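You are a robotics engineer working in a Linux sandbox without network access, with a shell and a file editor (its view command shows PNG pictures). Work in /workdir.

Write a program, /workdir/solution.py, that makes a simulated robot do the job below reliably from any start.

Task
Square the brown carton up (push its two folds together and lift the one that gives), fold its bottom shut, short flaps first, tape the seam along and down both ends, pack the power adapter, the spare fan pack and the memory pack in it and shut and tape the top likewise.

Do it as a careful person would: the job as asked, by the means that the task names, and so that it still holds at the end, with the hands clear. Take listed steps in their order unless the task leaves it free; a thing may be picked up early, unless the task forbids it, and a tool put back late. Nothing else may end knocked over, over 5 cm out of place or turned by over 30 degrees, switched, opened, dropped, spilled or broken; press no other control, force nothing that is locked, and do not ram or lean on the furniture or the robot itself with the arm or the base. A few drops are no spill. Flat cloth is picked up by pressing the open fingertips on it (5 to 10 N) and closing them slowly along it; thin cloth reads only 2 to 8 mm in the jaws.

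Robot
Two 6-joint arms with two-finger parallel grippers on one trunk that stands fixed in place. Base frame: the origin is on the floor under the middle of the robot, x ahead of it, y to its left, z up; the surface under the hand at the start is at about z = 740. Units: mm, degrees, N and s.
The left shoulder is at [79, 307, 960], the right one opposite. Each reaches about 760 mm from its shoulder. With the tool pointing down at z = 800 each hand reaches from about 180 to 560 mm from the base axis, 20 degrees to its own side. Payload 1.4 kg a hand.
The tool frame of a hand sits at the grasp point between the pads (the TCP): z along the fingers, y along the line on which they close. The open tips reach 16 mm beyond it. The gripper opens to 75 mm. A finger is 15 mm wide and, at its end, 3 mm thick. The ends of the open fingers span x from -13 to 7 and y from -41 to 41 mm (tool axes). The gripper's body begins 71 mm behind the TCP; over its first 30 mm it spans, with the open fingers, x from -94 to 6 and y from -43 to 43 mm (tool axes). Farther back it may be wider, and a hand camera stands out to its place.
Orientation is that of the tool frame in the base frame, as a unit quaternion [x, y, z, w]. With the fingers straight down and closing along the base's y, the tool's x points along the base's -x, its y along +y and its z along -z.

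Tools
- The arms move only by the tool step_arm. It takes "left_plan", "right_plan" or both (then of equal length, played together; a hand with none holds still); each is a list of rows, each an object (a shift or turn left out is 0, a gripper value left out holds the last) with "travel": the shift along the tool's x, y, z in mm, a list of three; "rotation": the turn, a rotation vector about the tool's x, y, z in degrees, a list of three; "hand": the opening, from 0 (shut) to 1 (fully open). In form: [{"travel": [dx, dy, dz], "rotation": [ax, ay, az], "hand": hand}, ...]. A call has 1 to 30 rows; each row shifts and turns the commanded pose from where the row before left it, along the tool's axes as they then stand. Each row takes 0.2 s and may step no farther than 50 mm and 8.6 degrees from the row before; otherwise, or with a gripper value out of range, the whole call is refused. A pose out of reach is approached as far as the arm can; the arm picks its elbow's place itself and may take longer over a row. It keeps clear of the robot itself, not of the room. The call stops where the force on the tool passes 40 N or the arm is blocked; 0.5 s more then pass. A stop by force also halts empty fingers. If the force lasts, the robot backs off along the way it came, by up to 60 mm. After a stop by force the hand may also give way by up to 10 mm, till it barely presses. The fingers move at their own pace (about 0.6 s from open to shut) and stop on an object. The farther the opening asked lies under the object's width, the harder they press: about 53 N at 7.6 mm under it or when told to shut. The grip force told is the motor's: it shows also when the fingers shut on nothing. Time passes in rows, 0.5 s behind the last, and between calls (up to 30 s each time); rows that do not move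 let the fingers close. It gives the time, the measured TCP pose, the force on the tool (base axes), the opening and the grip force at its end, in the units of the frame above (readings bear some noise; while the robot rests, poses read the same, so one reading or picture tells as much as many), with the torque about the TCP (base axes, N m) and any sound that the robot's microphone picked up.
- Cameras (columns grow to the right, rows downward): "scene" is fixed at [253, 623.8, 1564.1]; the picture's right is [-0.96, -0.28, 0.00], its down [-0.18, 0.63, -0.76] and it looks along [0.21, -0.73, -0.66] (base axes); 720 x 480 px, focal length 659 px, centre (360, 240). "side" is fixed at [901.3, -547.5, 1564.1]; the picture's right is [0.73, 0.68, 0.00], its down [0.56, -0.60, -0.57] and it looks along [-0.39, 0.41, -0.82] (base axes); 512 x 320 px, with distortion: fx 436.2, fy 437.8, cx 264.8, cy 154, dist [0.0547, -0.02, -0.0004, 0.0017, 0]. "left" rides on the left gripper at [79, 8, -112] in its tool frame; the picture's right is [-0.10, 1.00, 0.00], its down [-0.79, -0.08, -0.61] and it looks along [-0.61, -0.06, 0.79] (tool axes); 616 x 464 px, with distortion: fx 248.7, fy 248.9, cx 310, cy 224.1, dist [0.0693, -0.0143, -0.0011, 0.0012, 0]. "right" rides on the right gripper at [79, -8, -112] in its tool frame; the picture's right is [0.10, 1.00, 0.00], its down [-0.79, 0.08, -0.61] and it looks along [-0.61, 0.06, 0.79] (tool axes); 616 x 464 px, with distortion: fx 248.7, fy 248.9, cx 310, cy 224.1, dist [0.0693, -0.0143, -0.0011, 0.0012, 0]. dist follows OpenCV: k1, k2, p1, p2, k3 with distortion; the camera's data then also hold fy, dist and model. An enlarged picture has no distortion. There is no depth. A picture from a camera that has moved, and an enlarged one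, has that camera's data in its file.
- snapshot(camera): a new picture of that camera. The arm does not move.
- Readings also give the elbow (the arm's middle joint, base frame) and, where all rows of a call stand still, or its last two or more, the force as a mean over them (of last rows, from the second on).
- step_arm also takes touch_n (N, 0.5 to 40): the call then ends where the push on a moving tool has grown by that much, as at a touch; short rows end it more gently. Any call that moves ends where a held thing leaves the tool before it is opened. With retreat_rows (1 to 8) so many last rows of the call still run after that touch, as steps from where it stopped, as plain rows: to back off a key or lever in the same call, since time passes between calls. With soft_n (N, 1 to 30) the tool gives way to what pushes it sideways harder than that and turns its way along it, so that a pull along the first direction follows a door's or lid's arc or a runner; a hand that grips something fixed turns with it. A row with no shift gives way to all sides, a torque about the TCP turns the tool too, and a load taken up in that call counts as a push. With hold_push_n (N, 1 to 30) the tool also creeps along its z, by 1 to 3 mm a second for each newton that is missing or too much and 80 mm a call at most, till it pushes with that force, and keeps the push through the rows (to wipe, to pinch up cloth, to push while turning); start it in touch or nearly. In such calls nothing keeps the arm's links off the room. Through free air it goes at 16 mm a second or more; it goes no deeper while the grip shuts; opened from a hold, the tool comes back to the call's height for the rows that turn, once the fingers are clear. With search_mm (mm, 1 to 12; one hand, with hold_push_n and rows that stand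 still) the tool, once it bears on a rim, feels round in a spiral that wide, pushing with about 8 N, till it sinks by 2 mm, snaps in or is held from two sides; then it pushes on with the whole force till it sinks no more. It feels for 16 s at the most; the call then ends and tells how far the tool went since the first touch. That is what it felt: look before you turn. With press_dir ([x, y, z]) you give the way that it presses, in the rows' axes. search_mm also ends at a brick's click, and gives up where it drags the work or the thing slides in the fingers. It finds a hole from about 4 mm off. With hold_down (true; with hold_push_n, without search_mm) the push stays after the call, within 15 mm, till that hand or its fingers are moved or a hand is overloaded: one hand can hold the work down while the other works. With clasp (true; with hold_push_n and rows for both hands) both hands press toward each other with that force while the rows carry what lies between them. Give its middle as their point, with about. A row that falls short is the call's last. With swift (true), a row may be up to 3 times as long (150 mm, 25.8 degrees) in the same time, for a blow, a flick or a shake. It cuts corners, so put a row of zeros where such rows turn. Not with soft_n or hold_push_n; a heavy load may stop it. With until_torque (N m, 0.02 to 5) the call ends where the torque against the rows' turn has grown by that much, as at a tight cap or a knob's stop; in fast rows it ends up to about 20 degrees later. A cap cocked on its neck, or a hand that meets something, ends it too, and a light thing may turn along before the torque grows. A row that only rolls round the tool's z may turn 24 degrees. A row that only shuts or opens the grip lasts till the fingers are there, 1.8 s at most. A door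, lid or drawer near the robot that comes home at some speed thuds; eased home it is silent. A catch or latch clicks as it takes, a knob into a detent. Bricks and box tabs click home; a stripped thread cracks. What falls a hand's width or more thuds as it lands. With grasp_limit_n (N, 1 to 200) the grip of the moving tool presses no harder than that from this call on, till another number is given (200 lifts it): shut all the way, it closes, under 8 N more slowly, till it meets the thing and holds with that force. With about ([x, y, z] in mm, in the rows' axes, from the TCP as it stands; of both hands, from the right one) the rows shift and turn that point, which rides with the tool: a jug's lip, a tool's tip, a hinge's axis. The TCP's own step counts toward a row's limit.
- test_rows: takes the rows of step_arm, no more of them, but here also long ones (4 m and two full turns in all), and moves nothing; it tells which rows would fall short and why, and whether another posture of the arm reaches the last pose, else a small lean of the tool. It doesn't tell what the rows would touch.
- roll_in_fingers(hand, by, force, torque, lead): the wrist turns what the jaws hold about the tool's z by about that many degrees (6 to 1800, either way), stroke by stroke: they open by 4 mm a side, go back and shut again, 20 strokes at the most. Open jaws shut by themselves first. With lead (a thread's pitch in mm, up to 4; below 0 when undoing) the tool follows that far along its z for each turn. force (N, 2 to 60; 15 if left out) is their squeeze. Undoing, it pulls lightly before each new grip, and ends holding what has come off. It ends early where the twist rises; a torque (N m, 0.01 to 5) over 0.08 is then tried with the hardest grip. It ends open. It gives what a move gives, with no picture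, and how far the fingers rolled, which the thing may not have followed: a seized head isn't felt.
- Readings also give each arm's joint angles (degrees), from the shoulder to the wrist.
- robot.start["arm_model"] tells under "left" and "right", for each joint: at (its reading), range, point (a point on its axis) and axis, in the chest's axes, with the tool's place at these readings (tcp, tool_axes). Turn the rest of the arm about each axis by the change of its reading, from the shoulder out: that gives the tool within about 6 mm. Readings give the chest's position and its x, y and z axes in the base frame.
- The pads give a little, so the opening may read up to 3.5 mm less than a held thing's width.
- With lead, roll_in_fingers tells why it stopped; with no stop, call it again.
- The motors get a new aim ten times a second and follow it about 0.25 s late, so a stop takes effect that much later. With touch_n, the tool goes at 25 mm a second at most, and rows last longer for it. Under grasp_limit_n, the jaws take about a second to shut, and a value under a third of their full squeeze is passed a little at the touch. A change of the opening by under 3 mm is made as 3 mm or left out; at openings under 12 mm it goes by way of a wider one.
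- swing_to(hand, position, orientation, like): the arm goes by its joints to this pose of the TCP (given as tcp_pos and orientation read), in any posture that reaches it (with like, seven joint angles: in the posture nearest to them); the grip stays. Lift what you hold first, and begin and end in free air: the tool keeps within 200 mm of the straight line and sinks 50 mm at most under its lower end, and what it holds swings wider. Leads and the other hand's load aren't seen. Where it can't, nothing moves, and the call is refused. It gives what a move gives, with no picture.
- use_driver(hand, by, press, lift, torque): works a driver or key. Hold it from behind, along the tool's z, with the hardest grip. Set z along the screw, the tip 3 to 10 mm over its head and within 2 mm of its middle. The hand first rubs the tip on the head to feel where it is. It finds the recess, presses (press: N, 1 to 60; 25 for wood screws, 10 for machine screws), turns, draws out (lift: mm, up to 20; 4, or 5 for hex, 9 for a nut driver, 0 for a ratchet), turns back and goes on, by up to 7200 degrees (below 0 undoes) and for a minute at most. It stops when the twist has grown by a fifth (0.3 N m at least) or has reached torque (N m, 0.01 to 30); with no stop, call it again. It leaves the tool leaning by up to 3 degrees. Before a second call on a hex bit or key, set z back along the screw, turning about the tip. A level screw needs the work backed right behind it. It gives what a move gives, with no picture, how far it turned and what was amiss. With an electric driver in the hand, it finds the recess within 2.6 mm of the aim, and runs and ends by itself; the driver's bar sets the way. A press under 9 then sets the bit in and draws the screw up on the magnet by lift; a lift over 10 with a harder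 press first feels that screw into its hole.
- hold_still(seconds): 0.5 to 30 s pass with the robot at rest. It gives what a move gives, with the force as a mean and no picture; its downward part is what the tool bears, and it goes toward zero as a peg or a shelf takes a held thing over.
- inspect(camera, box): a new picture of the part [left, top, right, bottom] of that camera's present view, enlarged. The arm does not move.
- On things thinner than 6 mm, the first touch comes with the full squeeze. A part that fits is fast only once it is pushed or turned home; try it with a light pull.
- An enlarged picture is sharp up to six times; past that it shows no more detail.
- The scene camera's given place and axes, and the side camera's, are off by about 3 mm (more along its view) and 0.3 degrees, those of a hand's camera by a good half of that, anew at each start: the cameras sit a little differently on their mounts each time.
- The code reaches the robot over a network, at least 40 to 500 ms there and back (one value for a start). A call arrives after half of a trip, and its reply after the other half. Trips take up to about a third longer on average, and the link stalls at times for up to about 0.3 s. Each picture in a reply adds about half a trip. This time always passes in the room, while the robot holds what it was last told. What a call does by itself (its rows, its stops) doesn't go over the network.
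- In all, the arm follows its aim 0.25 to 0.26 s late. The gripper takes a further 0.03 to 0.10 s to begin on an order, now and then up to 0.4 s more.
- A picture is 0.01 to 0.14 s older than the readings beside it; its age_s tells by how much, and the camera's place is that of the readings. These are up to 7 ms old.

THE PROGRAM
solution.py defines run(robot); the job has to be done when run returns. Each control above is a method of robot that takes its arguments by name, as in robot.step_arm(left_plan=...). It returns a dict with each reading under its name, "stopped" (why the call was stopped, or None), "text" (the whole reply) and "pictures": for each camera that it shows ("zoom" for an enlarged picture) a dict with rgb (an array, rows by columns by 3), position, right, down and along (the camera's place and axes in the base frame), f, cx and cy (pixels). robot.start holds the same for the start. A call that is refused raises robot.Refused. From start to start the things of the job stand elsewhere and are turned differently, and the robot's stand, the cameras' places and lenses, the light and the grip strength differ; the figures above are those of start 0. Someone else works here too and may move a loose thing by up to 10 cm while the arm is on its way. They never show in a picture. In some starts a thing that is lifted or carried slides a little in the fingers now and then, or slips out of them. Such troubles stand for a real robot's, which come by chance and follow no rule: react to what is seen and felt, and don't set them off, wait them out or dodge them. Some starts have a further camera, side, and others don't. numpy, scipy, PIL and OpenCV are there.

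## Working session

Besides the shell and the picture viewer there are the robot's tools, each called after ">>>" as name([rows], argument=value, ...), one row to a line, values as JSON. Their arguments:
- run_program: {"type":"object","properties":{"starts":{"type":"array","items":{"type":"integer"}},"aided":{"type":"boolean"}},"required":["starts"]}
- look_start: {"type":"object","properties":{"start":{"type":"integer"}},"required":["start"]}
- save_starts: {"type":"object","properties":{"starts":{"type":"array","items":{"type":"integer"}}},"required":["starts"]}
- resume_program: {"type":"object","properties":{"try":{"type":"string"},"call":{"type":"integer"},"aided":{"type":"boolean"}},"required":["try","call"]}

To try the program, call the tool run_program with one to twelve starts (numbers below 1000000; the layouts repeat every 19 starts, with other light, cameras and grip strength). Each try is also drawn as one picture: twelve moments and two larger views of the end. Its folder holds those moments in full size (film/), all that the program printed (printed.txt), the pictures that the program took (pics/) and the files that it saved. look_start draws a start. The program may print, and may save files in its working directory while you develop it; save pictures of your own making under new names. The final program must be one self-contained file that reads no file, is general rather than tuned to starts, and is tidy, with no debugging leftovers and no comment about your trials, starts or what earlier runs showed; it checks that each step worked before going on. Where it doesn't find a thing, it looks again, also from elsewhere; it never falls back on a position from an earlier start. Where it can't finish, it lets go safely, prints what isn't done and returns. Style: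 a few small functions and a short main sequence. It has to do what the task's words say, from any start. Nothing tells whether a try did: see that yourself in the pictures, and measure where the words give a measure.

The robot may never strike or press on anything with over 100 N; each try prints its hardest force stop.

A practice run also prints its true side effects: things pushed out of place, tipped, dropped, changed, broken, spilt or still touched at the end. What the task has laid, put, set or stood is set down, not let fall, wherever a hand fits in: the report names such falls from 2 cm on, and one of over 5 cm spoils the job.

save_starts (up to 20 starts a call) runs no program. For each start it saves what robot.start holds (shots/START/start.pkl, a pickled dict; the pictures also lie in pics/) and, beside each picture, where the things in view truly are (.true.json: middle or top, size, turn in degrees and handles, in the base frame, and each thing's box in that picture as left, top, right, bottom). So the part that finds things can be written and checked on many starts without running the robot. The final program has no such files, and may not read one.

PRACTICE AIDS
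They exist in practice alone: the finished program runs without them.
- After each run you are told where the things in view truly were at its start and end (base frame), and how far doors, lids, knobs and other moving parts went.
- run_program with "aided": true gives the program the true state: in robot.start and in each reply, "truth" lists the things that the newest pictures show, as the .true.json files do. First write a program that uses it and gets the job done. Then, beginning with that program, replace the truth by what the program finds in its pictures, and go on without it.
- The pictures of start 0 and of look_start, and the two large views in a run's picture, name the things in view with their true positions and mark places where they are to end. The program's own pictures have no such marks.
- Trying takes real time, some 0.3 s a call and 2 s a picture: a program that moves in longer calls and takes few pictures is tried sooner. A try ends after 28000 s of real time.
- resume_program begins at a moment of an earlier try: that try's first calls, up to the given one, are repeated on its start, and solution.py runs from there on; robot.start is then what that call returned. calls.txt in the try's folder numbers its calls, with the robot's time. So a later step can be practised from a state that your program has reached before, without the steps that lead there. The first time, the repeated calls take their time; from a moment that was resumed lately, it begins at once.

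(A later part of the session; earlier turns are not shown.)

```bash
cd /workdir && cat src/c_vision.py
```

```text
# ---------------------------------------------------------------- pictures

class SceneCamera:
    name, SPREAD, PLAY = 'scene', (3, 3, 4, 0.3, 0.3, 0.3), np.full(6, 0.03)

    def __init__(self):
        self.errors = np.zeros(6)

    def correct(self, change):
        self.errors = self.errors + change

    @staticmethod
    def camera(given, errors):
        return nudged(given, errors)


class View:
    """A picture without lens distortion, and which of its pixels are free of the robot and of other things."""

    def __init__(self, eye, picture):
        axes = np.column_stack([picture['right'], picture['down'], picture['along']])
        self.eye, self.given = eye, pose(picture['position'], Rotation.from_matrix(axes).as_matrix())
        self.place = eye.camera(self.given, eye.errors)
        self.f = np.array([picture['f'], picture.get('fy', picture['f'])], float)
        self.centre = np.array([picture['cx'], picture['cy']]) - 0.5
        height, width = picture['rgb'].shape[:2]
        K = np.array([[self.f[0], 0, self.centre[0]], [0, self.f[1], self.centre[1]], [0, 0, 1]])
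        u, v = cv2.initUndistortRectifyMap(K, np.array(picture.get('dist', np.zeros(5))), None, K, (width, height), cv2.CV_32FC1)
        self.rgb = cv2.GaussianBlur(cv2.remap(picture['rgb'].astype(np.float32), u, v, cv2.INTER_LINEAR), (0, 0), 0.7)
        self.inside = ((u > 1) & (v > 1) & (u < width - 2) & (v < height - 2)).astype(np.float32)
        self.free, self.ground = self.inside.copy(), np.median(self.rgb, (0, 1))

    def pixels(self, local):
        return local[..., :2] / np.maximum(local[..., 2:], 5.0) * self.f + self.centre

    def project(self, points):
        return self.pixels(apply(inv(self.place), points))

    def hide(self, corners, spread):
        """Mark what a convex thing covers as not seen."""
        local = apply(inv(self.place), corners)
        if local[:, 2].max() > 20:
            hull = cv2.convexHull(np.clip(self.pixels(local), -5000, 5000).astype(np.int32))
            cv2.fillConvexPoly(self.free, hull, 0)
            cv2.polylines(self.free, [hull], True, 0, 2 * spread + 1)

    def hide_arm(self, arm):
        for part in hand_parts(arm.name, arm.width)[:3 if arm is self.eye else 4]:
            self.hide(apply(arm.place, part), 5)
        frames = link_frames(arm.name, arm.q)
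        spine = [mount(arm.name), *(apply(frames[k], p) for k, p in ((0, (0, 0, 0)), (1, (0, 0, 0)), (1, (-60, 0, 0)), (2, (0, 0, 0)),
                                                                     (3, (0, 0, 0)), (5, (-44, 0, -135))))]
        for a, b in zip(spine, spine[1:]):
            for middle in apply(inv(self.place), np.linspace(a, b, 8)):
                if middle[2] > 40 and arm is not self.eye:
                    cv2.circle(self.free, np.int32(self.pixels(middle)).tolist(), int(58 * self.f[0] / middle[2]), 0, -1)
        if arm is self.eye:
            self.free[int(self.centre[1] + 0.3 * self.f[1]):] = 0

    def tint(self):
        """Logarithms of red, green and blue against the board's."""
        return np.moveaxis(np.log((self.rgb + 8) / (self.ground + 8)).astype(np.float32), -1, 0)


def sample(image, pixels):
    flat = np.asarray(pixels, np.float32).reshape(-1, pixels.shape[-2], 2)
    return cv2.remap(image, flat[..., 0], flat[..., 1], cv2.INTER_LINEAR).reshape(pixels.shape[:-1] + image.shape[2:])


def commonest(colours):
    logs = np.log(colours + 8)
    logs -= 0.8 * logs.mean(1, keepdims=True)
    alike = cdist(logs, logs) < 0.06
    return np.median(colours[alike[alike.sum(1).argmax()]], 0)


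def ramp(value, low, high):
    return np.clip((value - low) / (high - low), 0, 1).astype(np.float32)


# Each of these gives how much each pixel looks like a part of the thing, and how much like that thing alone.

def carton_colours(view):
    r, _, b = np.moveaxis(view.rgb, -1, 0)
    brown = ramp((r - b) / (r + b + 12), -0.04, 0.3)
    return brown, brown


def gun_colours(view):
    r, g, _ = np.moveaxis(view.rgb, -1, 0)
    return carton_colours(view)[0], ramp((r - g) / (r + g + 12), 0.17, 0.3)


def board_colours(view):
    _, g, b = view.tint()
    grey = ramp(b + 3 * (b - g), -0.8, 0.25)
    return grey, 0.25 * grey


def black_colours(view):
    r, g, b = view.tint()
    dark = ramp(-np.maximum(np.maximum(r, g), b), 0.15, 1.0)
    return dark, dark


def printed_colours(view, ink):
    r, g, b = view.tint()
    return np.maximum(ink, np.maximum(ramp(r + g + b, 0.2, 1.4), ramp(r - b, 0.04, 0.25))), ink


def blue_colours(view):
    r, g, b = view.tint()
    return printed_colours(view, ramp(np.minimum(b - r, 2.5 * (b - g)), 0.1, 0.6))


def green_colours(view):
    r, g, b = view.tint()
    return printed_colours(view, ramp(np.minimum(g - r, g - b), 0.05, 0.3))


def outline(view, parts, outlined=None, spacing=3.5):
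    """Points on the outline of convex parts (corners in the camera's frame), as shares between two corners, with outward normals.

    Parts after the first outlined ones only hide these."""
    hulls, ends, shares, normals, first = [], [np.zeros((0, 2), int)], [np.zeros(0)], [np.zeros((0, 2))], 0
    for corners in parts:
        if corners[:, 2].min() > 15:
            pixels = view.pixels(corners)
            order = cv2.convexHull(pixels.astype(np.float32), returnPoints=False)[:, 0]
            sides = np.roll(pixels[order], -1, 0) - pixels[order]
            lengths = np.linalg.norm(sides, axis=1) + 1e-9
            outward = sides[:, ::-1] * (1, -1) / lengths[:, None]
            run = np.r_[0, np.cumsum(np.minimum(lengths, 600))]
            at = np.arange(spacing / 2, run[-1], spacing)
            k = np.searchsorted(run, at) - 1
            hulls.append((outward, (pixels[order] * outward).sum(1), first + len(corners)))
            ends.append(first + np.c_[order[k], np.roll(order, -1)[k]])
            shares.append((at - run[k]) / np.diff(run)[k])
            normals.append(outward[k])
        first += len(corners)
    ends, shares, normals = np.vstack(ends), np.concatenate(shares)[:, None], np.vstack(normals)
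    pixels = outline_pixels(view, parts, ends, shares)
    keep = (pixels > 2).all(1) & (pixels < np.array(view.free.shape[::-1]) - 3).all(1) & (ends[:, 0] < sum(map(len, parts[:outlined])))
    for (outward, limits, last), out in itertools.product(hulls, (0.3, 2.0, 5.0)):
        keep &= ((pixels + out * normals) @ outward.T - limits).max(1) > 0.6 * (ends[:, 0] >= last)
    return ends[keep], shares[keep], normals[keep]


def outline_pixels(view, parts, ends, shares):
    corners = np.vstack(parts)
    return view.pixels(corners[ends[:, 0]] * (1 - shares) + corners[ends[:, 1]] * shares)


def edges_near(view, likeness, pixels, normals, reach):
    """Along each normal: how far off the thing's edge is, and how clear it is (below 0 where it is hidden)."""
    steps = np.arange(-reach - 4, reach + 4.1, 0.5)
    lines = pixels[:, None] + steps[:, None] * normals[:, None]
    kernel = np.r_[np.linspace(0.5, 1, 8), 0, -np.linspace(1, 0.5, 8)][None] / 6
    drop = cv2.filter2D(sample(likeness, lines), -1, kernel)[:, 8:-8]
    clear = cv2.erode(sample(view.free, lines), np.ones((1, 13)))[:, 8:-8] > 0.99
    steps = steps[8:-8]
    peaks = clear & (drop >= np.roll(drop, 1, 1)) & (drop >= np.roll(drop, -1, 1))
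    peaks[:, [0, -1]] = False
    score = np.where(peaks, drop * (1 - 0.5 * (steps / reach) ** 2), 0)
    best = np.clip(score.argmax(1), 1, len(steps) - 2)
    a, b, c = (drop[np.arange(len(best)), best + k] for k in (-1, 0, 1))
    offset = steps[best] + np.clip(0.25 * (a - c) / np.minimum(a - 2 * b + c, -1e-6), -0.25, 0.25)
    return offset, np.where(clear[:, len(steps) // 2], np.where(score.max(1) > 0, b, 0), -1)


Fit = collections.namedtuple('Fit', 'change covariance share count')


def fit_outline(view, thing, shape, expected):
    """Find the change x, of expected covariance, at which the parts shape(x) match the picture."""
    likeness, prior, x = thing.colours(view)[0], inv(expected), np.zeros(len(expected))
    for reach in (28, 22, 16, 12, 9, 6, 4, 4):
        parts = shape(x)
        ends, shares, normals = outline(view, parts, thing.outlined)
        if len(ends) < 8:
            return Fit(x, expected, 0.0, 0)
        pixels = outline_pixels(view, parts, ends, shares)
        J = np.column_stack([((outline_pixels(view, shape(x + 0.05 * e), ends, shares) - pixels) * normals).sum(1) / 0.05
                             for e in np.eye(len(x))])
        offset, clearness = edges_near(view, likeness, pixels, normals, reach)
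        trust, step = ramp(clearness, 0.1, 0.4), np.zeros(len(x))
        for scale in reach * np.array([0.6, 0.4, 0.3, 0.2, 0.2]):
            miss = offset - J @ step
            weight = trust / (1 + (miss / scale) ** 2) ** 2 / (1.3 + 0.35 * reach) ** 2
            information = J.T @ (J * weight[:, None]) + prior
            step = np.linalg.solve(information, J.T @ (weight * offset) - prior @ x)
        x = x + step
    count = int(((np.abs(miss) < 2.0) & (trust > 0.3)).sum())
    return Fit(x, inv(information), count / max((clearness >= 0).sum(), 1), count)


def likely_places(view, thing, middle, values, reach, cell_size=4):
    """The best few places for a thing: its outline is slid over the picture as that falls on the level of its middle."""
    likeness, mark = thing.colours(view)
    steps = np.arange(-reach - thing.radius - 30, reach + thing.radius + 30, cell_size)
    grid = middle[:3, 3] + np.stack(np.broadcast_arrays(steps[None], steps[:, None], 0), -1)
    pixels = view.project(grid)
    free = sample(view.free, pixels) * (apply(inv(view.place), grid)[..., 2] > 30)
    evidence, marked = ((sample(image, pixels) * free).astype(np.float32) for image in (likeness - 0.5, mark))
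    distance = np.linalg.norm(grid - middle[:3, 3], axis=-1)
    allowed = thing.cell.on_board(grid, -130 if thing.fallen else -30) & (distance < reach)
    turns, scores = [nudged(middle, np.r_[np.zeros(5), yaw]) for yaw in thing.yaws], []
    for T in turns:
        stamp = np.zeros((int(2 * thing.radius + 120) // cell_size | 1,) * 2, np.float32)
        for part in thing.parts(values)[:thing.outlined]:
            rays = apply(T, part) - view.place[:3, 3]
            shadow = view.place[:3, 3] + rays * (middle[2, 3] - view.place[2, 3]) / np.minimum(rays[:, 2:], -20) - middle[:3, 3]
            cv2.fillConvexPoly(stamp, cv2.convexHull(np.int32(np.round(shadow[:, :2] / cell_size + len(stamp) // 2))), 1)
        areas = stamp, stamp - cv2.erode(stamp, np.ones((7, 7))), cv2.dilate(stamp, np.ones((7, 7))) - stamp
        whole, inner, outer = (area / max(area.sum(), 1) for area in areas)
        edged, filled = cv2.filter2D(evidence, -1, inner - outer, borderType=0), cv2.filter2D(marked, -1, whole, borderType=0)
        scores.append(np.where(allowed & (filled > 0.08), edged + filled - 0.03 * distance / reach, -1))
    scores, places = np.array(scores), []
    while len(places) < 4 and scores.max() > 0.15:
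        k, row, column = np.unravel_index(scores.argmax(), scores.shape)
        places.append(pose(grid[row, column], turns[k][:3, :3]))
        scores[max(k - 1, 0):k + 2, max(row - 6, 0):row + 7, max(column - 6, 0):column + 7] = -1
    return places


# ---------------------------------------------------------------- the things

TOP = 748.0
FOUND = np.array([20, 20, 0.7, 0.4, 0.4, 10])
ROLLER = np.array([141.5, -50.5, 0])
LYING = np.array([[0, 0, -1.0], [1, 0, 0], [0, -1, 0]])


def lying_at(thing, x, y, yaw=0.0, tilt=np.eye(3)):
    """The pose of a thing that rests on the board."""
    return flat_pose(x, y, TOP - (np.vstack(thing.parts()) @ tilt[2]).min(), yaw) @ pose(R=tilt)


class Thing:
    """A thing with the corners of its convex parts in its own frame. Its place is None while it is not known.

    Its guesses are other pairs of place and values that it may have, till a view tells them apart."""

    outlined, RESTS = None, [np.eye(3), rot(X, 90)]

    def __init__(self, cell, name, colours, shape, yaws, weight=0.0, middle=(0, 0, 0)):
        self.cell, self.name, self.colours, self.shape, self.yaws = cell, name, colours, shape, yaws
        self.weight, self.middle = weight, middle
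        self.place, self.values, self.guesses, self.fallen = None, np.zeros(0), [], False

    def parts(self, values=None):
        return self.shape

    def skin(self, values=None):
        return np.vstack([part[::len(part) // 20 * 2 + 1] for part in self.parts(values)])

    @property
    def radius(self):
        return np.linalg.norm(self.skin(), axis=1).max()

    def box(self):
        return box_around(self.place, self.skin())

    def matches(self, fit):
        return fit.share > {self.cell.board: 0.55, self.cell.gun: 0.63}.get(self, 0.7) and fit.count > 22

    def offset(self, place, values):
        """How far a guess lies from what is believed."""
        return cdist(apply(place, self.skin(values)), apply(self.place, self.skin())).min(1).max()

    def expect(self, spread, *guesses):
        (self.place, self.values), *self.guesses = guesses
        self.cell.belief.reset(self, spread)

    def fall(self, place):
        """It may have come to rest in any of its ways, or lean on something."""
        self.expect((20, 20, 7, 11, 11, 10), *[(lying_at(self, *place[:2, 3], heading(place), R), self.values) for R in self.RESTS])

    def correct(self, change):
        if self.place is not None:
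            self.place, self.values = nudged(self.place, change), self.values + change[6:]


class Gun(Thing):
    """Its x runs from the handle to the nose and its z along the reel's hub. Its parts are reel, roller, handle and the plate under them,
    which only hides the others."""

    outlined = 3
    RESTS = [rot(Y, pitch) @ rot(X, roll) for pitch, roll in ((0, 0), (0, 180), (-21, -90), (-6, 90), (-12, -50), (-12, -130), (18, 0), (18, 180))]

    def __init__(self, cell):
        handle = np.vstack([block((-152, -29, -13), (-23, -7, 14)), block((-152, -26, -16), (-23, -10, 17))])
        plate = np.array([(x, y, z) for x, y in ((-40, -40), (-40, 14), (72, 14), (150, -50), (143, -60)) for z in (-29, -27)])
        shape = [drum(36, 9, 54, -24, 26), drum(*ROLLER[:2], 12, -24, 24, 8), handle, plate]
        super().__init__(cell, 'tape gun', gun_colours, shape, range(0, 360, 12), 5.2, (20, -5, -3))


class Carton(Thing):
    """Its values are the skew (0 when square) and the angles of the flaps: left, right, front, back at +Z, then at -Z."""

    def __init__(self, cell):
        super().__init__(cell, 'carton', carton_colours, None, range(-36, 37, 6))
        self.values = np.r_[88.0, np.zeros(8)]

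    @property
    def lies(self):
        return abs(self.place[2, 2]) < 0.5

    @property
    def floored(self):
        """Whether the flaps at -Z are shut."""
        return min(self.values[7:]) > 60

    @property
    def depth(self):
        return 47 if self.floored else 121

    def fall(self, place):
        """It may stand or lie now, and be skewed."""
        x, y, yaw, skews = *place[:2, 3], heading(place), (0,) if self.floored else (3, 20, 45, 88)
        guesses = [(flat_pose(x, y, TOP + self.depth, yaw), skew) for skew in skews[:2]]
        guesses += [(flat_pose(x, y, TOP + 3.5 + 75 * cos(skew), yaw - 90) @ pose(R=LYING), skew) for skew in skews]
        self.expect(np.r_[20, 20, 3, 1, 1, 10, 8, np.full(8, 5.0)], *[(T, np.r_[skew, self.values[1:]]) for T, skew in guesses])

    def parts(self, values=None):
        skew, *flaps = self.values if values is None else values
        across, parts = np.array([sin(skew), cos(skew), 0]), []
        for k, (middle, way, length, height) in enumerate(((110 * X, across, 75, 41.5), (-110 * X, -across, 75, 41.5),
                                                           (75 * across, -X, 110, 45.5), (-75 * across, X, 110, 45.5))):
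            out = np.array([way[1], -way[0], 0])
            middle = middle + 1.75 * out
            parts.append(middle + CORNERS @ np.array([length * way, 1.75 * out, height * Z]))
            for up, fold in ((Z, flaps[k]), (-Z, flaps[k + 4])):
                along, face = cos(fold) * up - sin(fold) * out, cos(fold) * out + sin(fold) * up
                parts.append(middle + height * up + 38 * along + CORNERS @ np.array([(length - 2) * way, 1.75 * face, 38 * along]))
        return parts


class Belief:
    """A Kalman filter over the errors of arms and cameras and the places of things."""

    def __init__(self):
        self.spans, self.covariance = {}, np.zeros((0, 0))

    def reset(self, item, spread):
        if item not in self.spans:
            self.spans[item] = len(self.covariance) + np.arange(len(spread))
            self.covariance = np.pad(self.covariance, (0, len(spread)))
        self.covariance[self.spans[item]] = self.covariance[:, self.spans[item]] = 0
        self.loosen(item, spread)

    def loosen(self, item, spread):
        span = self.spans[item][:len(spread)]
        self.covariance[span, span] += np.square(spread)

    def link(self, view, thing, place):
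        """How a thing's look in a picture hangs on all that is estimated, and the covariance to expect of that look."""
        eye = view.eye
        J = np.column_stack([nudge_between(place, view.place @ inv(eye.camera(view.given, eye.errors + 0.01 * e)) @ place) / 0.01
                             for e in np.eye(len(eye.errors))])
        A = np.zeros((len(self.spans[thing]), len(self.covariance)))
        A[:, self.spans[thing]], A[:6, self.spans[eye]] = np.eye(len(A)), J
        expected = A @ self.covariance @ A.T + 1e-4 * np.eye(len(A))
        expected[:6, :6] += J * eye.PLAY ** 2 @ J.T
        return A, expected

    def fit(self, view, thing, place, values):
        def shape(x):
            T = inv(view.place) @ nudged(place, x)
            return [apply(T, part) for part in thing.parts(values + x[6:])]
        return fit_outline(view, thing, shape, self.link(view, thing, place)[1])

    def best_fits(self, view, thing, guesses):
        """Fit, place and values of each guess that suits a view about as well as the best match, in the order given.

        A view that shows little of the thing rules out little."""
        fits = [(self.fit(view, thing, *guess), *guess) for guess in guesses]
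        scores = [fit.share ** 3 * fit.count for fit, *_ in fits]
        best = max([score for (fit, *_), score in zip(fits, scores) if thing.matches(fit)], default=math.inf)
        return [fit for fit, score in zip(fits, scores) if score > np.clip(best - 8, 0.5 * best, 0.85 * best)]

    def update(self, view, thing, fit):
        A, expected = self.link(view, thing, thing.place)
        gain = self.covariance @ A.T @ inv(expected)
        self.covariance -= gain @ (expected - fit.covariance) @ gain.T
        for item, span in self.spans.items():
            item.correct(gain[span] @ fit.change)
        view.place = view.eye.camera(view.given, view.eye.errors)
```

```bash
cd /workdir && cat src/d_cell.py src/e_look.py
```

```text
# ---------------------------------------------------------------- the work cell

BOARD_SHAPE = [block((-180, y, -1), (180, y + 220, 0)) for y in (-440, -220, 0, 220)]
PACKS = (('fan pack', blue_colours, (85, 56, 26)), ('power adapter', black_colours, (108, 46, 30)), ('memory pack', green_colours, (92, 44, 20)))
FELL_SHORT = r'(\w+) hand out of reach.*?row (\d+).*?short by ([\d.]+) mm'
RAN_EMPTY = r'row (\d+) \((\w+).*left the tool'


class Cell:
    """The robot and the things before it."""

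    def __init__(self, robot):
        self.robot, self.last, self.gun_home = robot, robot.start, None
        self.dice = np.random.default_rng(0)
        self.arms = {name: Arm(self, name) for name in SIDE}
        self.left, self.right, self.scene = self.arms['left'], self.arms['right'], SceneCamera()
        self.board = Thing(self, 'board', board_colours, BOARD_SHAPE, range(-12, 13, 4))
        self.carton, self.gun = Carton(self), Gun(self)
        self.packs = [Thing(self, name, colours, [CORNERS * size / 2], range(0, 180, 15), 1.0) for name, colours, size in PACKS]
        self.belief = Belief()
        for eye in (self.left, self.right, self.scene):
            self.belief.reset(eye, eye.SPREAD)
        for thing in [self.board, self.carton, self.gun] + self.packs:
            self.belief.reset(thing, np.r_[FOUND, np.full(len(thing.values), 2.0)])

    def send(self, paths, widths, options):
        """One call of the robot. It ends at a row that falls short, and after a stop both arms aim at where they are."""
        aims = {arm: arm.aims(path) for arm, path in paths.items()}
        try:
            self.last = self.robot.step_arm(**{arm.name + '_plan': plan_for(aims[arm], widths.get(arm)) for arm in aims}, **options)
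        except self.robot.Refused as refusal:
            raise Trouble(f'a move was refused: {refusal}')
        short = {name: (int(row), float(lack)) for name, row, lack in re.findall(FELL_SHORT, self.last['text'])}
        row = min([row for row, _ in short.values()], default=-1)
        for arm, T in aims.items():
            share = short[arm.name][1] / (math.dist(T[row, :3, 3], T[row - 1, :3, 3]) + 0.01) if arm.name in short else 0
            arm.was_told(between(T[row], T[row - 1], min(share, 1)))
        for arm in self.arms.values() if self.last['stopped'] else ():
            arm.was_told(arm.reading)
        return self.last['stopped'] or ('out of reach' if short else '')

    def play(self, paths, widths, **options):
        """Run equally long paths of joint angles, one set a row. A stop is trouble, unless it only tells that jaws ran empty as meant."""
        if joint_margin(np.array(list(paths.values()))).min() < 0:
            raise Trouble('a hand cannot reach its aim')
        first = 0
        while first < len(next(iter(paths.values()))):
            stop = self.send({arm: path[first:first + 30] for arm, path in paths.items()}, widths, options)
            emptied = re.search(RAN_EMPTY, stop)
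            for arm in self.arms.values():
                if arm.held and (emptied and emptied[2] == arm.name or arm.held is not self.carton and arm.width < 8):
                    arm.lose_hold()
            if stop and not emptied:
                raise Trouble(f'a move was stopped: {stop}')
            first += int(emptied[1]) - 1 if emptied else 30

    def move(self, goals, step=30.0, turn=7.0, widths=None, **options):
        """Move one or both hands straight through the poses given for them."""
        paths = {arm: [arm.aim] for arm in goals}
        for poses in zip(*goals.values()):
            legs = [(path, path[-1], T) for path, T in zip(paths.values(), poses)]
            rows = int(max(rows_between(A, B, step, turn) for _, A, B in legs)) + 1
            for path, A, B in legs:
                path += [between(A, B, (k + 1) / rows) for k in range(rows)]
        self.play({arm: arm.joints(np.array(path[1:])) for arm, path in paths.items()}, widths or {}, **options)

    def loose_things(self):
        held = [arm.held for arm in self.arms.values()]
        return [thing for thing in [self.carton, self.gun] + self.packs if thing.place is not None and thing not in held]

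    def obstacles(self, but=()):
        """Boxes round the table, the robot's stand, the card that leans behind the board, and the things."""
        boxes = [box_around(np.eye(4), points) for points in (block((-500, -2000, 0), (2000, 2000, TOP)), BEAM, POLE)]
        if self.board.place is not None:
            foot = pose((290 if self.gun.fallen else 197, 0, 0), rot(Y, 24))
            boxes.append(box_around(self.board.place @ foot, block((0, -230, -50), (300, 450, 380))))
        return boxes + [thing.box() for thing in self.loose_things() if thing not in but]

    def on_board(self, points, margin):
        if self.board.place is None:
            return np.ones(np.shape(points)[:-1], bool)
        return (np.abs(apply(inv(self.board.place), points)[..., :2]) < (180 - margin, 440 - margin)).all(-1)

    def view(self, eye):
        self.last = {**self.last, **self.robot.snapshot(camera=eye.name)}
        return self.prepared(eye, self.last['pictures'][eye.name])

    def prepared(self, eye, picture):
        """The view of a picture, with the robot marked in it and the board's colour taken from it."""
        view = View(eye, picture)
        view.hide(BEAM, 2)
        for arm in self.arms.values():
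            view.hide_arm(arm)
            if arm.held is not None:
                arm.held.place = arm.place @ inv(arm.hold)
        view.inside = view.free
        return view

    def single_out(self, view, thing):
        view.free = view.inside.copy()
        for other in [self.carton] if thing is self.gun else [self.carton, self.gun] + self.packs:
            if other is not thing and other.place is not None:
                view.hide(apply(other.place, other.skin()), 3)
        if self.board.place is not None:
            spots = np.stack(np.meshgrid(np.arange(-160, 161, 16), np.arange(-420, 421, 20), 0), -1)[:, :, 0]
            pixels = view.project(apply(self.board.place, spots))
            colours = sample(view.rgb, pixels)[sample(view.free, pixels) > 0.99]
            if len(colours) > 10:
                view.ground = commonest(colours)

    def see(self, view, thing, near=None, reach=160):
        """Measure a thing in a view, and search round about if it is not clearly where it was believed.

        Returns how far off the thing may still be, as seen from that camera: without bound if it was not seen."""
        self.single_out(view, thing)
        guesses = [] if thing.place is None else [(thing.place, thing.values)] + thing.guesses
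        fits = self.belief.best_fits(view, thing, guesses)
        if reach and (not fits or thing.guesses and fits[0][0].share < 0.9):
            before = self.belief.covariance.copy()
            self.belief.loosen(thing, FOUND)
            fits = self.belief.best_fits(view, thing, [fit[1:] for fit in fits] + [
                (T, values) for place, values in guesses or [(near, thing.values)]
                for T in likely_places(view, thing, place if near is None or thing.guesses else near, values, reach)]) or fits
            if not fits:
                self.belief.covariance = before
        if not fits:
            return math.inf
        (fit, thing.place, thing.values), *rivals = fits
        self.belief.update(view, thing, fit)
        rivals = [(nudged(place, rival.change), values + rival.change[6:]) for rival, place, values in rivals]
        thing.guesses = [rival for rival in rivals if thing.offset(*rival) > 25][:3]
        x, y, *_, yaw = np.diag(fit.covariance)[:6]
        return math.sqrt(x + y + yaw * (thing.radius / 57) ** 2)


# ---------------------------------------------------------------- looking for things

TURNS = np.array([rot(Z, way) @ rot(Y, lean) @ rot(Z, roll - way) @ DOWN for lean in range(0, 76, 15)
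                  for way in np.linspace(0, 360, 1 + lean // 3, endpoint=False) for roll in range(0, 360, 20)])
SIGHT = unit((-0.22, 0, 1))
SURE = 4.0
PUSHED = (8, 8, 0.5, 0.3, 0.3, 4)


def outlooks(arm, target, distance):
    """The free joint angles at which the hand's camera faces the target, from this far or, if there are but few, from nearer and farther."""
    q = np.zeros((0, 6))
    for share in (1, 0.8, 1.25, 0.65, 1.5):
        more = arm.joints(pose(target, TURNS) @ pose(-share * distance * SIGHT - (79, 0, -112)))
        more = more[joint_margin(more) > 8]
        q = np.vstack([q, more[arm.clearance(more) > 20]]) if len(more) else q
        if len(q) > 25:
            break
    return q


def viewpoint(arm, thing, target, distance, tried=(), along=None):
    """Joint angles from which the hand's camera has a free view of the target: near by, but unlike those tried."""
    q = outlooks(arm, target, distance)
    if len(q) == 0:
        raise Trouble(f'the {arm.name} hand cannot get a view of the {thing.name}')
    eyes = apply(arm.tool(q), (79, 0, -112))
    rays = np.linspace(eyes, target, 10)[:-1]
    others, radii = arm.other.balls(arm.other.q)
    gaps = [(cdist(rays.reshape(-1, 3), others) - radii - 40).min(1).reshape(rays.shape[:-1])]
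    gaps += [box_gap(rays, box) - 15 for box in arm.cell.obstacles(but=[thing])[1:]]
    cost = np.linalg.norm((q - arm.order) * LEVERS, axis=1) + 30 * np.maximum(-np.min(gaps, (0, 1)), 0)
    cost += 100 * np.maximum(35 - arm.clearance(q), 0) + 40 * arm.cell.dice.random(len(q))
    cost += 2500 * (1 - (target - eyes) @ unit(-Z if along is None else along) / np.linalg.norm(target - eyes, axis=1))
    for earlier in tried:
        cost += 15 * np.maximum(80 - np.linalg.norm((q - earlier) * (1, 1, 1, 1, 1.5, 0.6), axis=1), 0)
    return q[cost.argmin()]


def find(arm, thing, distance=260, along=None, sure=SURE, spot=(0, 0, 0)):
    """Look with a hand's camera, from one place after another, till the thing's place is known well. Returns the last view."""
    cell, tried = arm.cell, []
    cell.belief.loosen(thing, PUSHED)
    spots = itertools.cycle(SIDE[arm.name] * np.array([(70, 320, 0), (-40, 300, 0), (0, 0, 0), (0, -250, 0)]))
    for attempt in range(8):
        near, away = thing.place, distance + 20 * attempt
        if near is None or (attempt > 3 and thing is not cell.carton):
            near, away = lying_at(thing, *apply(cell.board.place, next(spots))[:2]), 420
        tried.append(viewpoint(arm, thing, apply(near, spot), away, tried, along))
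        arm.go(arm.tool(tried[-1]))
        view = cell.view(arm)
        doubt = cell.see(view, thing, near, 380 if thing.fallen else 280)
        spot_packs(cell, view, near)
        if doubt < sure:
            return view
        if doubt == math.inf and thing.fallen:
            thing.fall(thing.place)
        if attempt % 2:
            cell.see(cell.view(cell.scene), thing, near, 450)
    raise Trouble(f'the {thing.name} is not found')


def spot_packs(cell, view, near):
    """Search a view for the packs whose places are not known."""
    for pack in cell.packs:
        if pack.place is None:
            cell.see(view, pack, lying_at(pack, *near[:2, 3]), 480)


def glance(thing, *eyes):
    """Measure a thing anew with cameras that stay where they are. Tells whether one of them saw it."""
    cell = thing.cell
    cell.belief.loosen(thing, PUSHED)
    return min(cell.see(cell.view(eye), thing) for eye in eyes) < 2.5 * SURE


def approach(thing, width, goals):
    """Bring hands to the places that goals() gives by a thing, and follow the thing if it has been moved meanwhile."""
    cell, settled = thing.cell, False
    for _ in range(5):
        before, arms = (thing.place, thing.values), goals()
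        for arm, T in arms.items():
            arm.go(T, None if arm.held else width)
        if settled:
            return
        seen = glance(thing, cell.scene, *arms)
        if not seen:
            find(next(iter(arms)), thing, 220 + 0.8 * thing.radius)
        settled = thing.offset(*before) < 15
        if seen and settled:
            return
    raise Trouble(f'the {thing.name} does not lie still')


def check_hold(arm):
    """Measure how the held thing sits in the jaws. Tells whether it is still about where it was gripped."""
    cell, thing = arm.cell, arm.held
    cell.belief.reset(thing, np.full(6 + len(thing.values), 5.0))
    seen = cell.see(cell.view(arm), thing, reach=0) < 3 * SURE
    if seen:
        arm.hold = inv(thing.place) @ arm.place
    return seen


def rest(arm, width=None):
    """Go out of the way. Hanging free, the arm also shows if the robot's aim is not the one that was noted."""
    arm.go(pose((290, 400 * SIDE[arm.name], 990), rot(Z, 20 * SIDE[arm.name]) @ DOWN), width)
    if rows_between(arm.sent, arm.reading, 9, 4) > 1:
        arm.was_told(arm.reading)


def find_flat_carton(cell):
    """Search the table before the robot with the scene camera, then with the hands' cameras."""
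    near, tried = pose((450, -150, TOP + 6), LYING), []
    view = cell.view(cell.scene)
    for arm in (cell.right, cell.left) * 3:
        if cell.see(view, cell.carton, near, 350) < 10:
            return
        tried.append(viewpoint(arm, cell.carton, near[:3, 3], 420, tried))
        arm.go(arm.tool(tried[-1]))
        view = cell.view(arm)
        if cell.see(view, cell.carton, near, 350) > 10:
            rest(arm)
            view = cell.view(cell.scene)
    raise Trouble('the carton is not found')


def calibrate(arm, looks=4):
    """Look at the flat carton from many sides, which shows the errors of the arm's readings."""
    cell, tried, seen = arm.cell, [], 0
    while seen < looks:
        if len(tried) > 2 * looks:
            raise Trouble(f'the {arm.name} camera does not see the carton')
        tried.append(viewpoint(arm, cell.carton, cell.carton.place[:3, 3], 340, tried, (0.3, -0.3 * SIDE[arm.name], -1)))
        arm.go(arm.tool(tried[-1]))
        view = cell.view(arm)
        seen += cell.see(view, cell.carton) < SURE
        cell.see(view, cell.board)
        spot_packs(cell, view, cell.board.place)


def survey(cell):
    find_flat_carton(cell)
    cell.board.place = flat_pose(*cell.carton.place[:2, 3], TOP, 0)
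    cell.belief.reset(cell.board, (40, 40, 0.5, 0.1, 0.1, 4))
    for arm in (cell.left, cell.right):
        rest(arm)
    view = cell.view(cell.scene)
    cell.see(view, cell.board)
    cell.see(view, cell.gun, lying_at(cell.gun, *cell.board.place[:2, 3]), 480)
    spot_packs(cell, view, cell.board.place)
    for arm, things in ((cell.right, [cell.gun]), (cell.left, cell.packs)):
        calibrate(arm)
        for thing in things:
            find(arm, thing, 300, sure=1.5 * SURE)
        rest(arm)
```

```bash
cd /workdir && cat src/f_square.py src/f_turn.py src/j_main.py
```

```text
# ---------------------------------------------------------------- squaring the carton and standing it up

def touch(arm, frame, R, point, force=(0, 0, 0)):
    """The aim with which the finger tips push with a force at a point. The tool's axes R, point and force are in a frame."""
    return arm.pushing(arm.eased(frame @ tip_at(point, R)), frame[:3, :3] @ force, (0, 0, 12))


def under(carton):
    """Level frame on the board under the middle of the wall on which the carton lies; y runs to the left along that wall."""
    skew = carton.values[0]
    x, y, _ = apply(carton.place, (75 * sin(skew), 75 * cos(skew), 0))
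    return flat_pose(x, y, TOP, heading(carton.place) - 90)


def expect_skews(carton, wall, *skews):
    guesses = [(wall @ pose((0, 0, 3.5), LYING) @ pose((-75 * sin(s), -75 * cos(s), 0)), np.r_[s, np.zeros(8)]) for s in skews]
    carton.expect(np.r_[8, 12, 3, 0.4, 0.4, 4, 8, np.full(8, 2.0)], *guesses)


def at_left_fold(arm, wall, opened, force=0.0, off=0.0, lift=0.0):
    """The left finger at its fold. With its tip on the board, it first leans so as to meet the fold at the height of the crease."""
    lean = np.interp(opened, (35, 80), (33, 43))
    return touch(arm, wall, aim((0.22, -sin(lean), -cos(lean)), -X), (-5, 112.5 + off, 1.5 + lift), (0, -0.75 * force, -min(3 + 0.35 * force, 9)))


def at_right_fold(arm, wall, lean, opened, force=0.0, off=0.0, lift=0.0):
    """The right finger's flank at its fold, when the wall below that fold has risen by this angle.

    Near square the finger leans over the fold and presses down too, so that the carton does not slide when the left one leaves."""
    lean, depth = np.interp(opened, (50, 85), (lean, -35)), np.interp(opened, (2, 45), (8.5, 15))
    slope, down = max(opened, 90 - lean, 90), np.interp(opened, (2, 5, 70, 90, 105, 130), (2, 0, 0, 7, 7, 4)) * (force > 0)
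    point = np.array([-5, -110 - 150 * cos(opened), 3.5 + 150 * sin(opened) + lift])
    point += depth * np.array([0, cos(slope), -sin(slope)]) - (4 + off) * np.array([0, sin(slope), cos(slope)])
    return touch(arm, wall, aim((0.15, sin(lean), -cos(lean)), -X), point, (0, force, -down))


def push_folds(cell, lean, force):
    """The left finger stands at the left fold; the right one pushes the right fold toward it and lifts it as it gives.

    As the creases spring back, it goes on well past square."""
    left, right, carton = cell.left, cell.right, cell.carton
    start = np.clip(90 - carton.values[0], 2, 90)
    approach(carton, 0, lambda: {left: at_left_fold(left, under(carton), start, 0, 20, 70),
                                 right: at_right_fold(right, under(carton), lean, start, 0, 20, 70)})
    wall = under(carton)
    expect_skews(carton, wall, 0, 15, 30, 55, 88)

    def push(*stages, off=0, lift=0):
        cell.move({left: [at_left_fold(left, wall, *stage, off, lift) for stage in stages],
                   right: [at_right_fold(right, wall, lean, *stage, off, lift) for stage in stages]}, step=8, turn=4)
    push((start, 0), off=14)
    if start < 20:
        push((start, 4), (start, 9), *[(max(a, start), force) for a in (5, 12, 24)], (35, 0.7 * force), (45, 0.4 * force))
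        if np.linalg.norm(left.tip - right.tip) > 360:
            push((20, 6), (2, 5), (2, 0))
            push((2, 0), off=15, lift=60)
            return
    push(*[(a, 3) for a in np.linspace(max(start, 55), 94, 5)])
    left.move(at_left_fold(left, wall, 94, 0, 8, 8), at_left_fold(left, wall, 94, 0, 150, 130), step=20)
    right.move(*[at_right_fold(right, wall, lean, a, 2.5) for a in np.linspace(100, 138, 6)], step=8)
    right.stay(15)
    right.move(*[at_right_fold(right, wall, lean, a) for a in np.linspace(138, 80, 8)], step=8)
    right.move(at_right_fold(right, wall, lean, 80, 0, 20, 60))


def station(cell):
    """Where the carton is to stand while it is shut and taped: on the board and within easy reach of both hands."""
    x, y, _ = cell.board.place[:3, 3]
    ahead, aside = max(min(x - 350, 22), x - 470), np.clip(-290 - y, 0, 45)
    return flat_pose(400 + ahead, -130 + 0.55 * ahead - aside, TOP + cell.carton.depth, 133)


def flap_grip(arm, carton, goal):
    """The easiest hold on the upper flap of the lying carton, the hand's place before that flap, and its place once it has bent it up."""
    def grip(slant, bend):
        hold, hinge = tip_at((0, -76.7, 88), aim(-cos(slant) * Z - sin(slant) * X, X - Z)), pose((0, -76.7, 45.5))
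        bent = carton.place @ hinge @ pose(R=rot(X, bend)) @ inv(hinge) @ hold
        return hold, pose(carton.place[:3, :3] @ (45, 0, 72) - 10 * Z) @ bent, bent

    def ease(grip):
        hold, before, bent = grip
        way = [before, bent, between(raised(bent, 80), raised(goal @ hold, 50), 0.5), goal @ hold]
        return min(joint_margin(arm.joints(np.array(way))).min(), 12) - 0.3 * angle(-bent[2, 2], 1) - 0.1 * abs(angle(-hold[0, 2], -hold[2, 2]) - 52)
    return max((grip(slant, bend) for slant in range(20, 71, 8) for bend in (20, 27, 35, 45)), key=ease)


def stand_up(cell):
    """Lift the carton by its upper flap and stand it at the station with that flap's end upward."""
    arm, carton, goal = cell.left, cell.carton, station(cell)
    approach(carton, 60, lambda: {arm: flap_grip(arm, carton, goal)[1]})
    hold, before, bent = flap_grip(arm, carton, goal)
    arm.move(raised(bent, -15), step=12)
    arm.move(bent, width=0, step=4, grasp_limit_n=40)
    arm.stay(4)
    if not 1.5 < arm.width < 7:
        arm.stay(4, 60)
        arm.move(before, step=15)
        raise Trouble('the flap is not gripped')
    arm.carry(carton, hold)
    hanging = bent @ inv(hold)
    hanging[2, 3] = goal[2, 3] + 74
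    arm.move(*[between(hanging, raised(goal, 60), t) @ hold for t in np.linspace(0, 1, 5)], step=12, turn=4)
    check_hold(arm)
    set_down(arm, goal)


def set_down(arm, place):
    """Stand the carton level and without pressing on it, which would skew it."""
    carton, T = arm.held, place @ arm.hold
    arm.move(raised(T, 30), step=12, turn=4)
    arm.move(raised(T, 4), step=5)
    carton.fall(place)
    arm.carry(None)
    arm.stay(4, 40)
    arm.move(pose(place[:3, :3] @ (45, 0, 72)) @ T, step=15)


def look_over(cell):
    """Measure the carton anew, from the side that shows its skew if it lies."""
    return find(cell.left, cell.carton, *((340, (1, -0.4, -1), 0.7 * SURE) if cell.carton.lies else (380, (0.5, -0.6, -1))))


def set_up(cell):
    carton, pushes = cell.carton, iter(((3, 22), (0, 24), (3, 24), (6, 25), (-3, 26), (3, 27), (8, 27), (0, 27)))
    while carton.lies:
        push = next(pushes, None)
        if push is None:
            raise Trouble('the carton does not stay square and stand')
        if carton.values[0] < 3:
            stand_up(cell)
        else:
            push_folds(cell, *push)
            rest(cell.right)
        look_over(cell)


# ---------------------------------------------------------------- sliding and turning the carton between two finger tips

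FINGER_AXES = {'left': aim((-1, 0, -1), Y) @ rot(Z, 15), 'right': rot(X, -55) @ aim((sin(34), 0, -cos(34)), Y) @ rot(Z, 160)}


def footing(T):
    """Level frame on the board under a pose."""
    return flat_pose(*T[:2, 3], TOP, heading(T))


def finger_axes(arm, way):
    """The lean of a finger, round the line between both tips, that leaves its arm most room along a way."""
    R = rot(X, (0, 10, -10, 20, -20, 30, 40)) @ FINGER_AXES[arm.name]
    q = arm.joints(np.array([T @ tip_at(SIDE[arm.name] * gap * X, R) for T in way for gap in (114, 145)]))
    gaps = arm.clearance(q, 0, arm.cell.obstacles(but=[arm.cell.carton])).min(0)
    return R[(np.minimum(joint_margin(q).min(0), 12) + 2 * np.minimum(gaps, 20)).argmax()]


def clasp(cell, way, outcome):
    """Clasp the carton's ends between the corners of two finger tips, on which it can swing, and move it.

    way() gives the poses for the point midway between the tips; outcome() the carton's place and values to expect."""
    carton, axes = cell.carton, {arm: finger_axes(arm, way()) for arm in cell.arms.values()}

    def tips(*stages):
        return {arm: [touch(arm, T, R, SIDE[arm.name] * gap * X, (-SIDE[arm.name] * force, 0, force / 16)) for T, gap, force in stages]
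                for arm, R in axes.items()}
    approach(carton, 0, lambda: {arm: T for arm, (T,) in tips((raised(way()[0], 25), 148, 0)).items()})
    first, *_, last = poses = way()
    carton.expect(np.r_[10, 15, 0.7, 0.6, 0.6, 5, 2, np.full(8, 4.0)], outcome(), (carton.place, carton.values))
    cell.move(tips((first, 135, 0), (first, 114, 0), *[(T, 114, 8) for T in poses]), step=6)
    cell.move(tips((raised(last, 2), 114, 0), (raised(last, 10), 140, 0), (raised(last, 60), 148, 0)), step=8)
    rest(cell.right)


def recentre(cell):
    """Slide the carton back to the station if it has strayed."""
    carton, goal = cell.carton, footing(station(cell))
    stray = inv(goal) @ footing(carton.place)
    if np.linalg.norm(stray[:2, 3]) > 35 or abs(heading(stray)) > 7:
        clasp(cell, lambda: [raised(between(footing(carton.place), goal, t), 78 if carton.floored else 98) for t in np.linspace(0, 1, 4)],
              lambda: (station(cell), carton.values))
        look_over(cell)
        rest(cell.left)


def tip_over(cell):
    """Lift the carton near its front wall, so that it swings round, and lay it on its back wall."""
    carton, goal = cell.carton, footing(station(cell)) @ flat_pose(-5, -10, 0, -22)

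    def way():
        lift = [footing(carton.place) @ pose((0, y, height)) for y, height in ((55, 103), (55, 118), (48, 135), (35, 155), (20, 180))]
        return lift + [raised(goal, height) for height in (175, 131)]
    clasp(cell, way, lambda: (goal @ pose((0, -18, 78.5), rot(X, -90)), np.r_[-carton.values[0], carton.values[[5, 6, 8, 7, 1, 2, 4, 3]]]))


def turn_over(cell):
    carton = cell.carton
    for _ in range(5):
        look_over(cell)
        if carton.lies:
            stand_up(cell)
        elif carton.floored:
            return
        else:
            tip_over(cell)
    raise Trouble('the carton does not turn over')


# ---------------------------------------------------------------- the job

def draw_back(arm):
    """Set down what a hand holds, and lift the hand clear."""
    above = arm.eased(raised(backed(arm.place, 25), 60), margin=4)
    if arm.pressing:
        arm.lift_off(above)
    elif arm.held is arm.cell.carton:
        set_down(arm, station(arm.cell))
    elif arm.held:
        arm.move(above, step=12)
        put_back(arm)
    else:
        if arm.cell.last[arm.name + '_grip_force'] > 5 and arm.width > 1.5:
            arm.stay(4, arm.width + 30)
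        arm.move(above, step=12)


def withdraw(cell):
    """Bring both hands to rest, empty."""
    for action, arm in itertools.product((draw_back, rest), (cell.left, cell.right)):
        for _ in range(3):
            with contextlib.suppress(Trouble):
                action(arm)
                break


def attempt(cell, step, *arguments, tries=7):
    """Do a step; after trouble draw back, look at the carton and take the step up again. Tells whether it was done."""
    for count in range(tries):
        try:
            if count and step is not survey:
                if step in (shut_flaps, tape) and not (cell.carton.guesses or cell.carton.lies):
                    expect_flaps(cell.carton)
                look_over(cell)
            step(cell, *arguments)
            return True
        except Trouble as trouble:
            print(f'Trouble: {trouble}.')
            withdraw(cell)
    return False


STEPS = [('find the things', survey), ('make room', make_room), ('square the carton up', set_up),
         ('fold its bottom shut', shut_flaps), ('tape its bottom', tape), ('turn it over', turn_over),
         *[(f'pack the {name}', pack_in, name) for name in BERTHS],
         ('fold its top shut', shut_flaps), ('tape its top', tape)]


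def run(robot):
    cell, left_to_do = Cell(robot), list(STEPS)
    while left_to_do and attempt(cell, *left_to_do[0][1:]):
        left_to_do.pop(0)
    if cell.gun_home is not None and not attempt(cell, return_gun):
        left_to_do.append(('put the tape gun back',))
    withdraw(cell)
    print('Not done: ' + ', '.join(step[0] for step in left_to_do) + '.' if left_to_do else 'The carton is packed and taped.')
```

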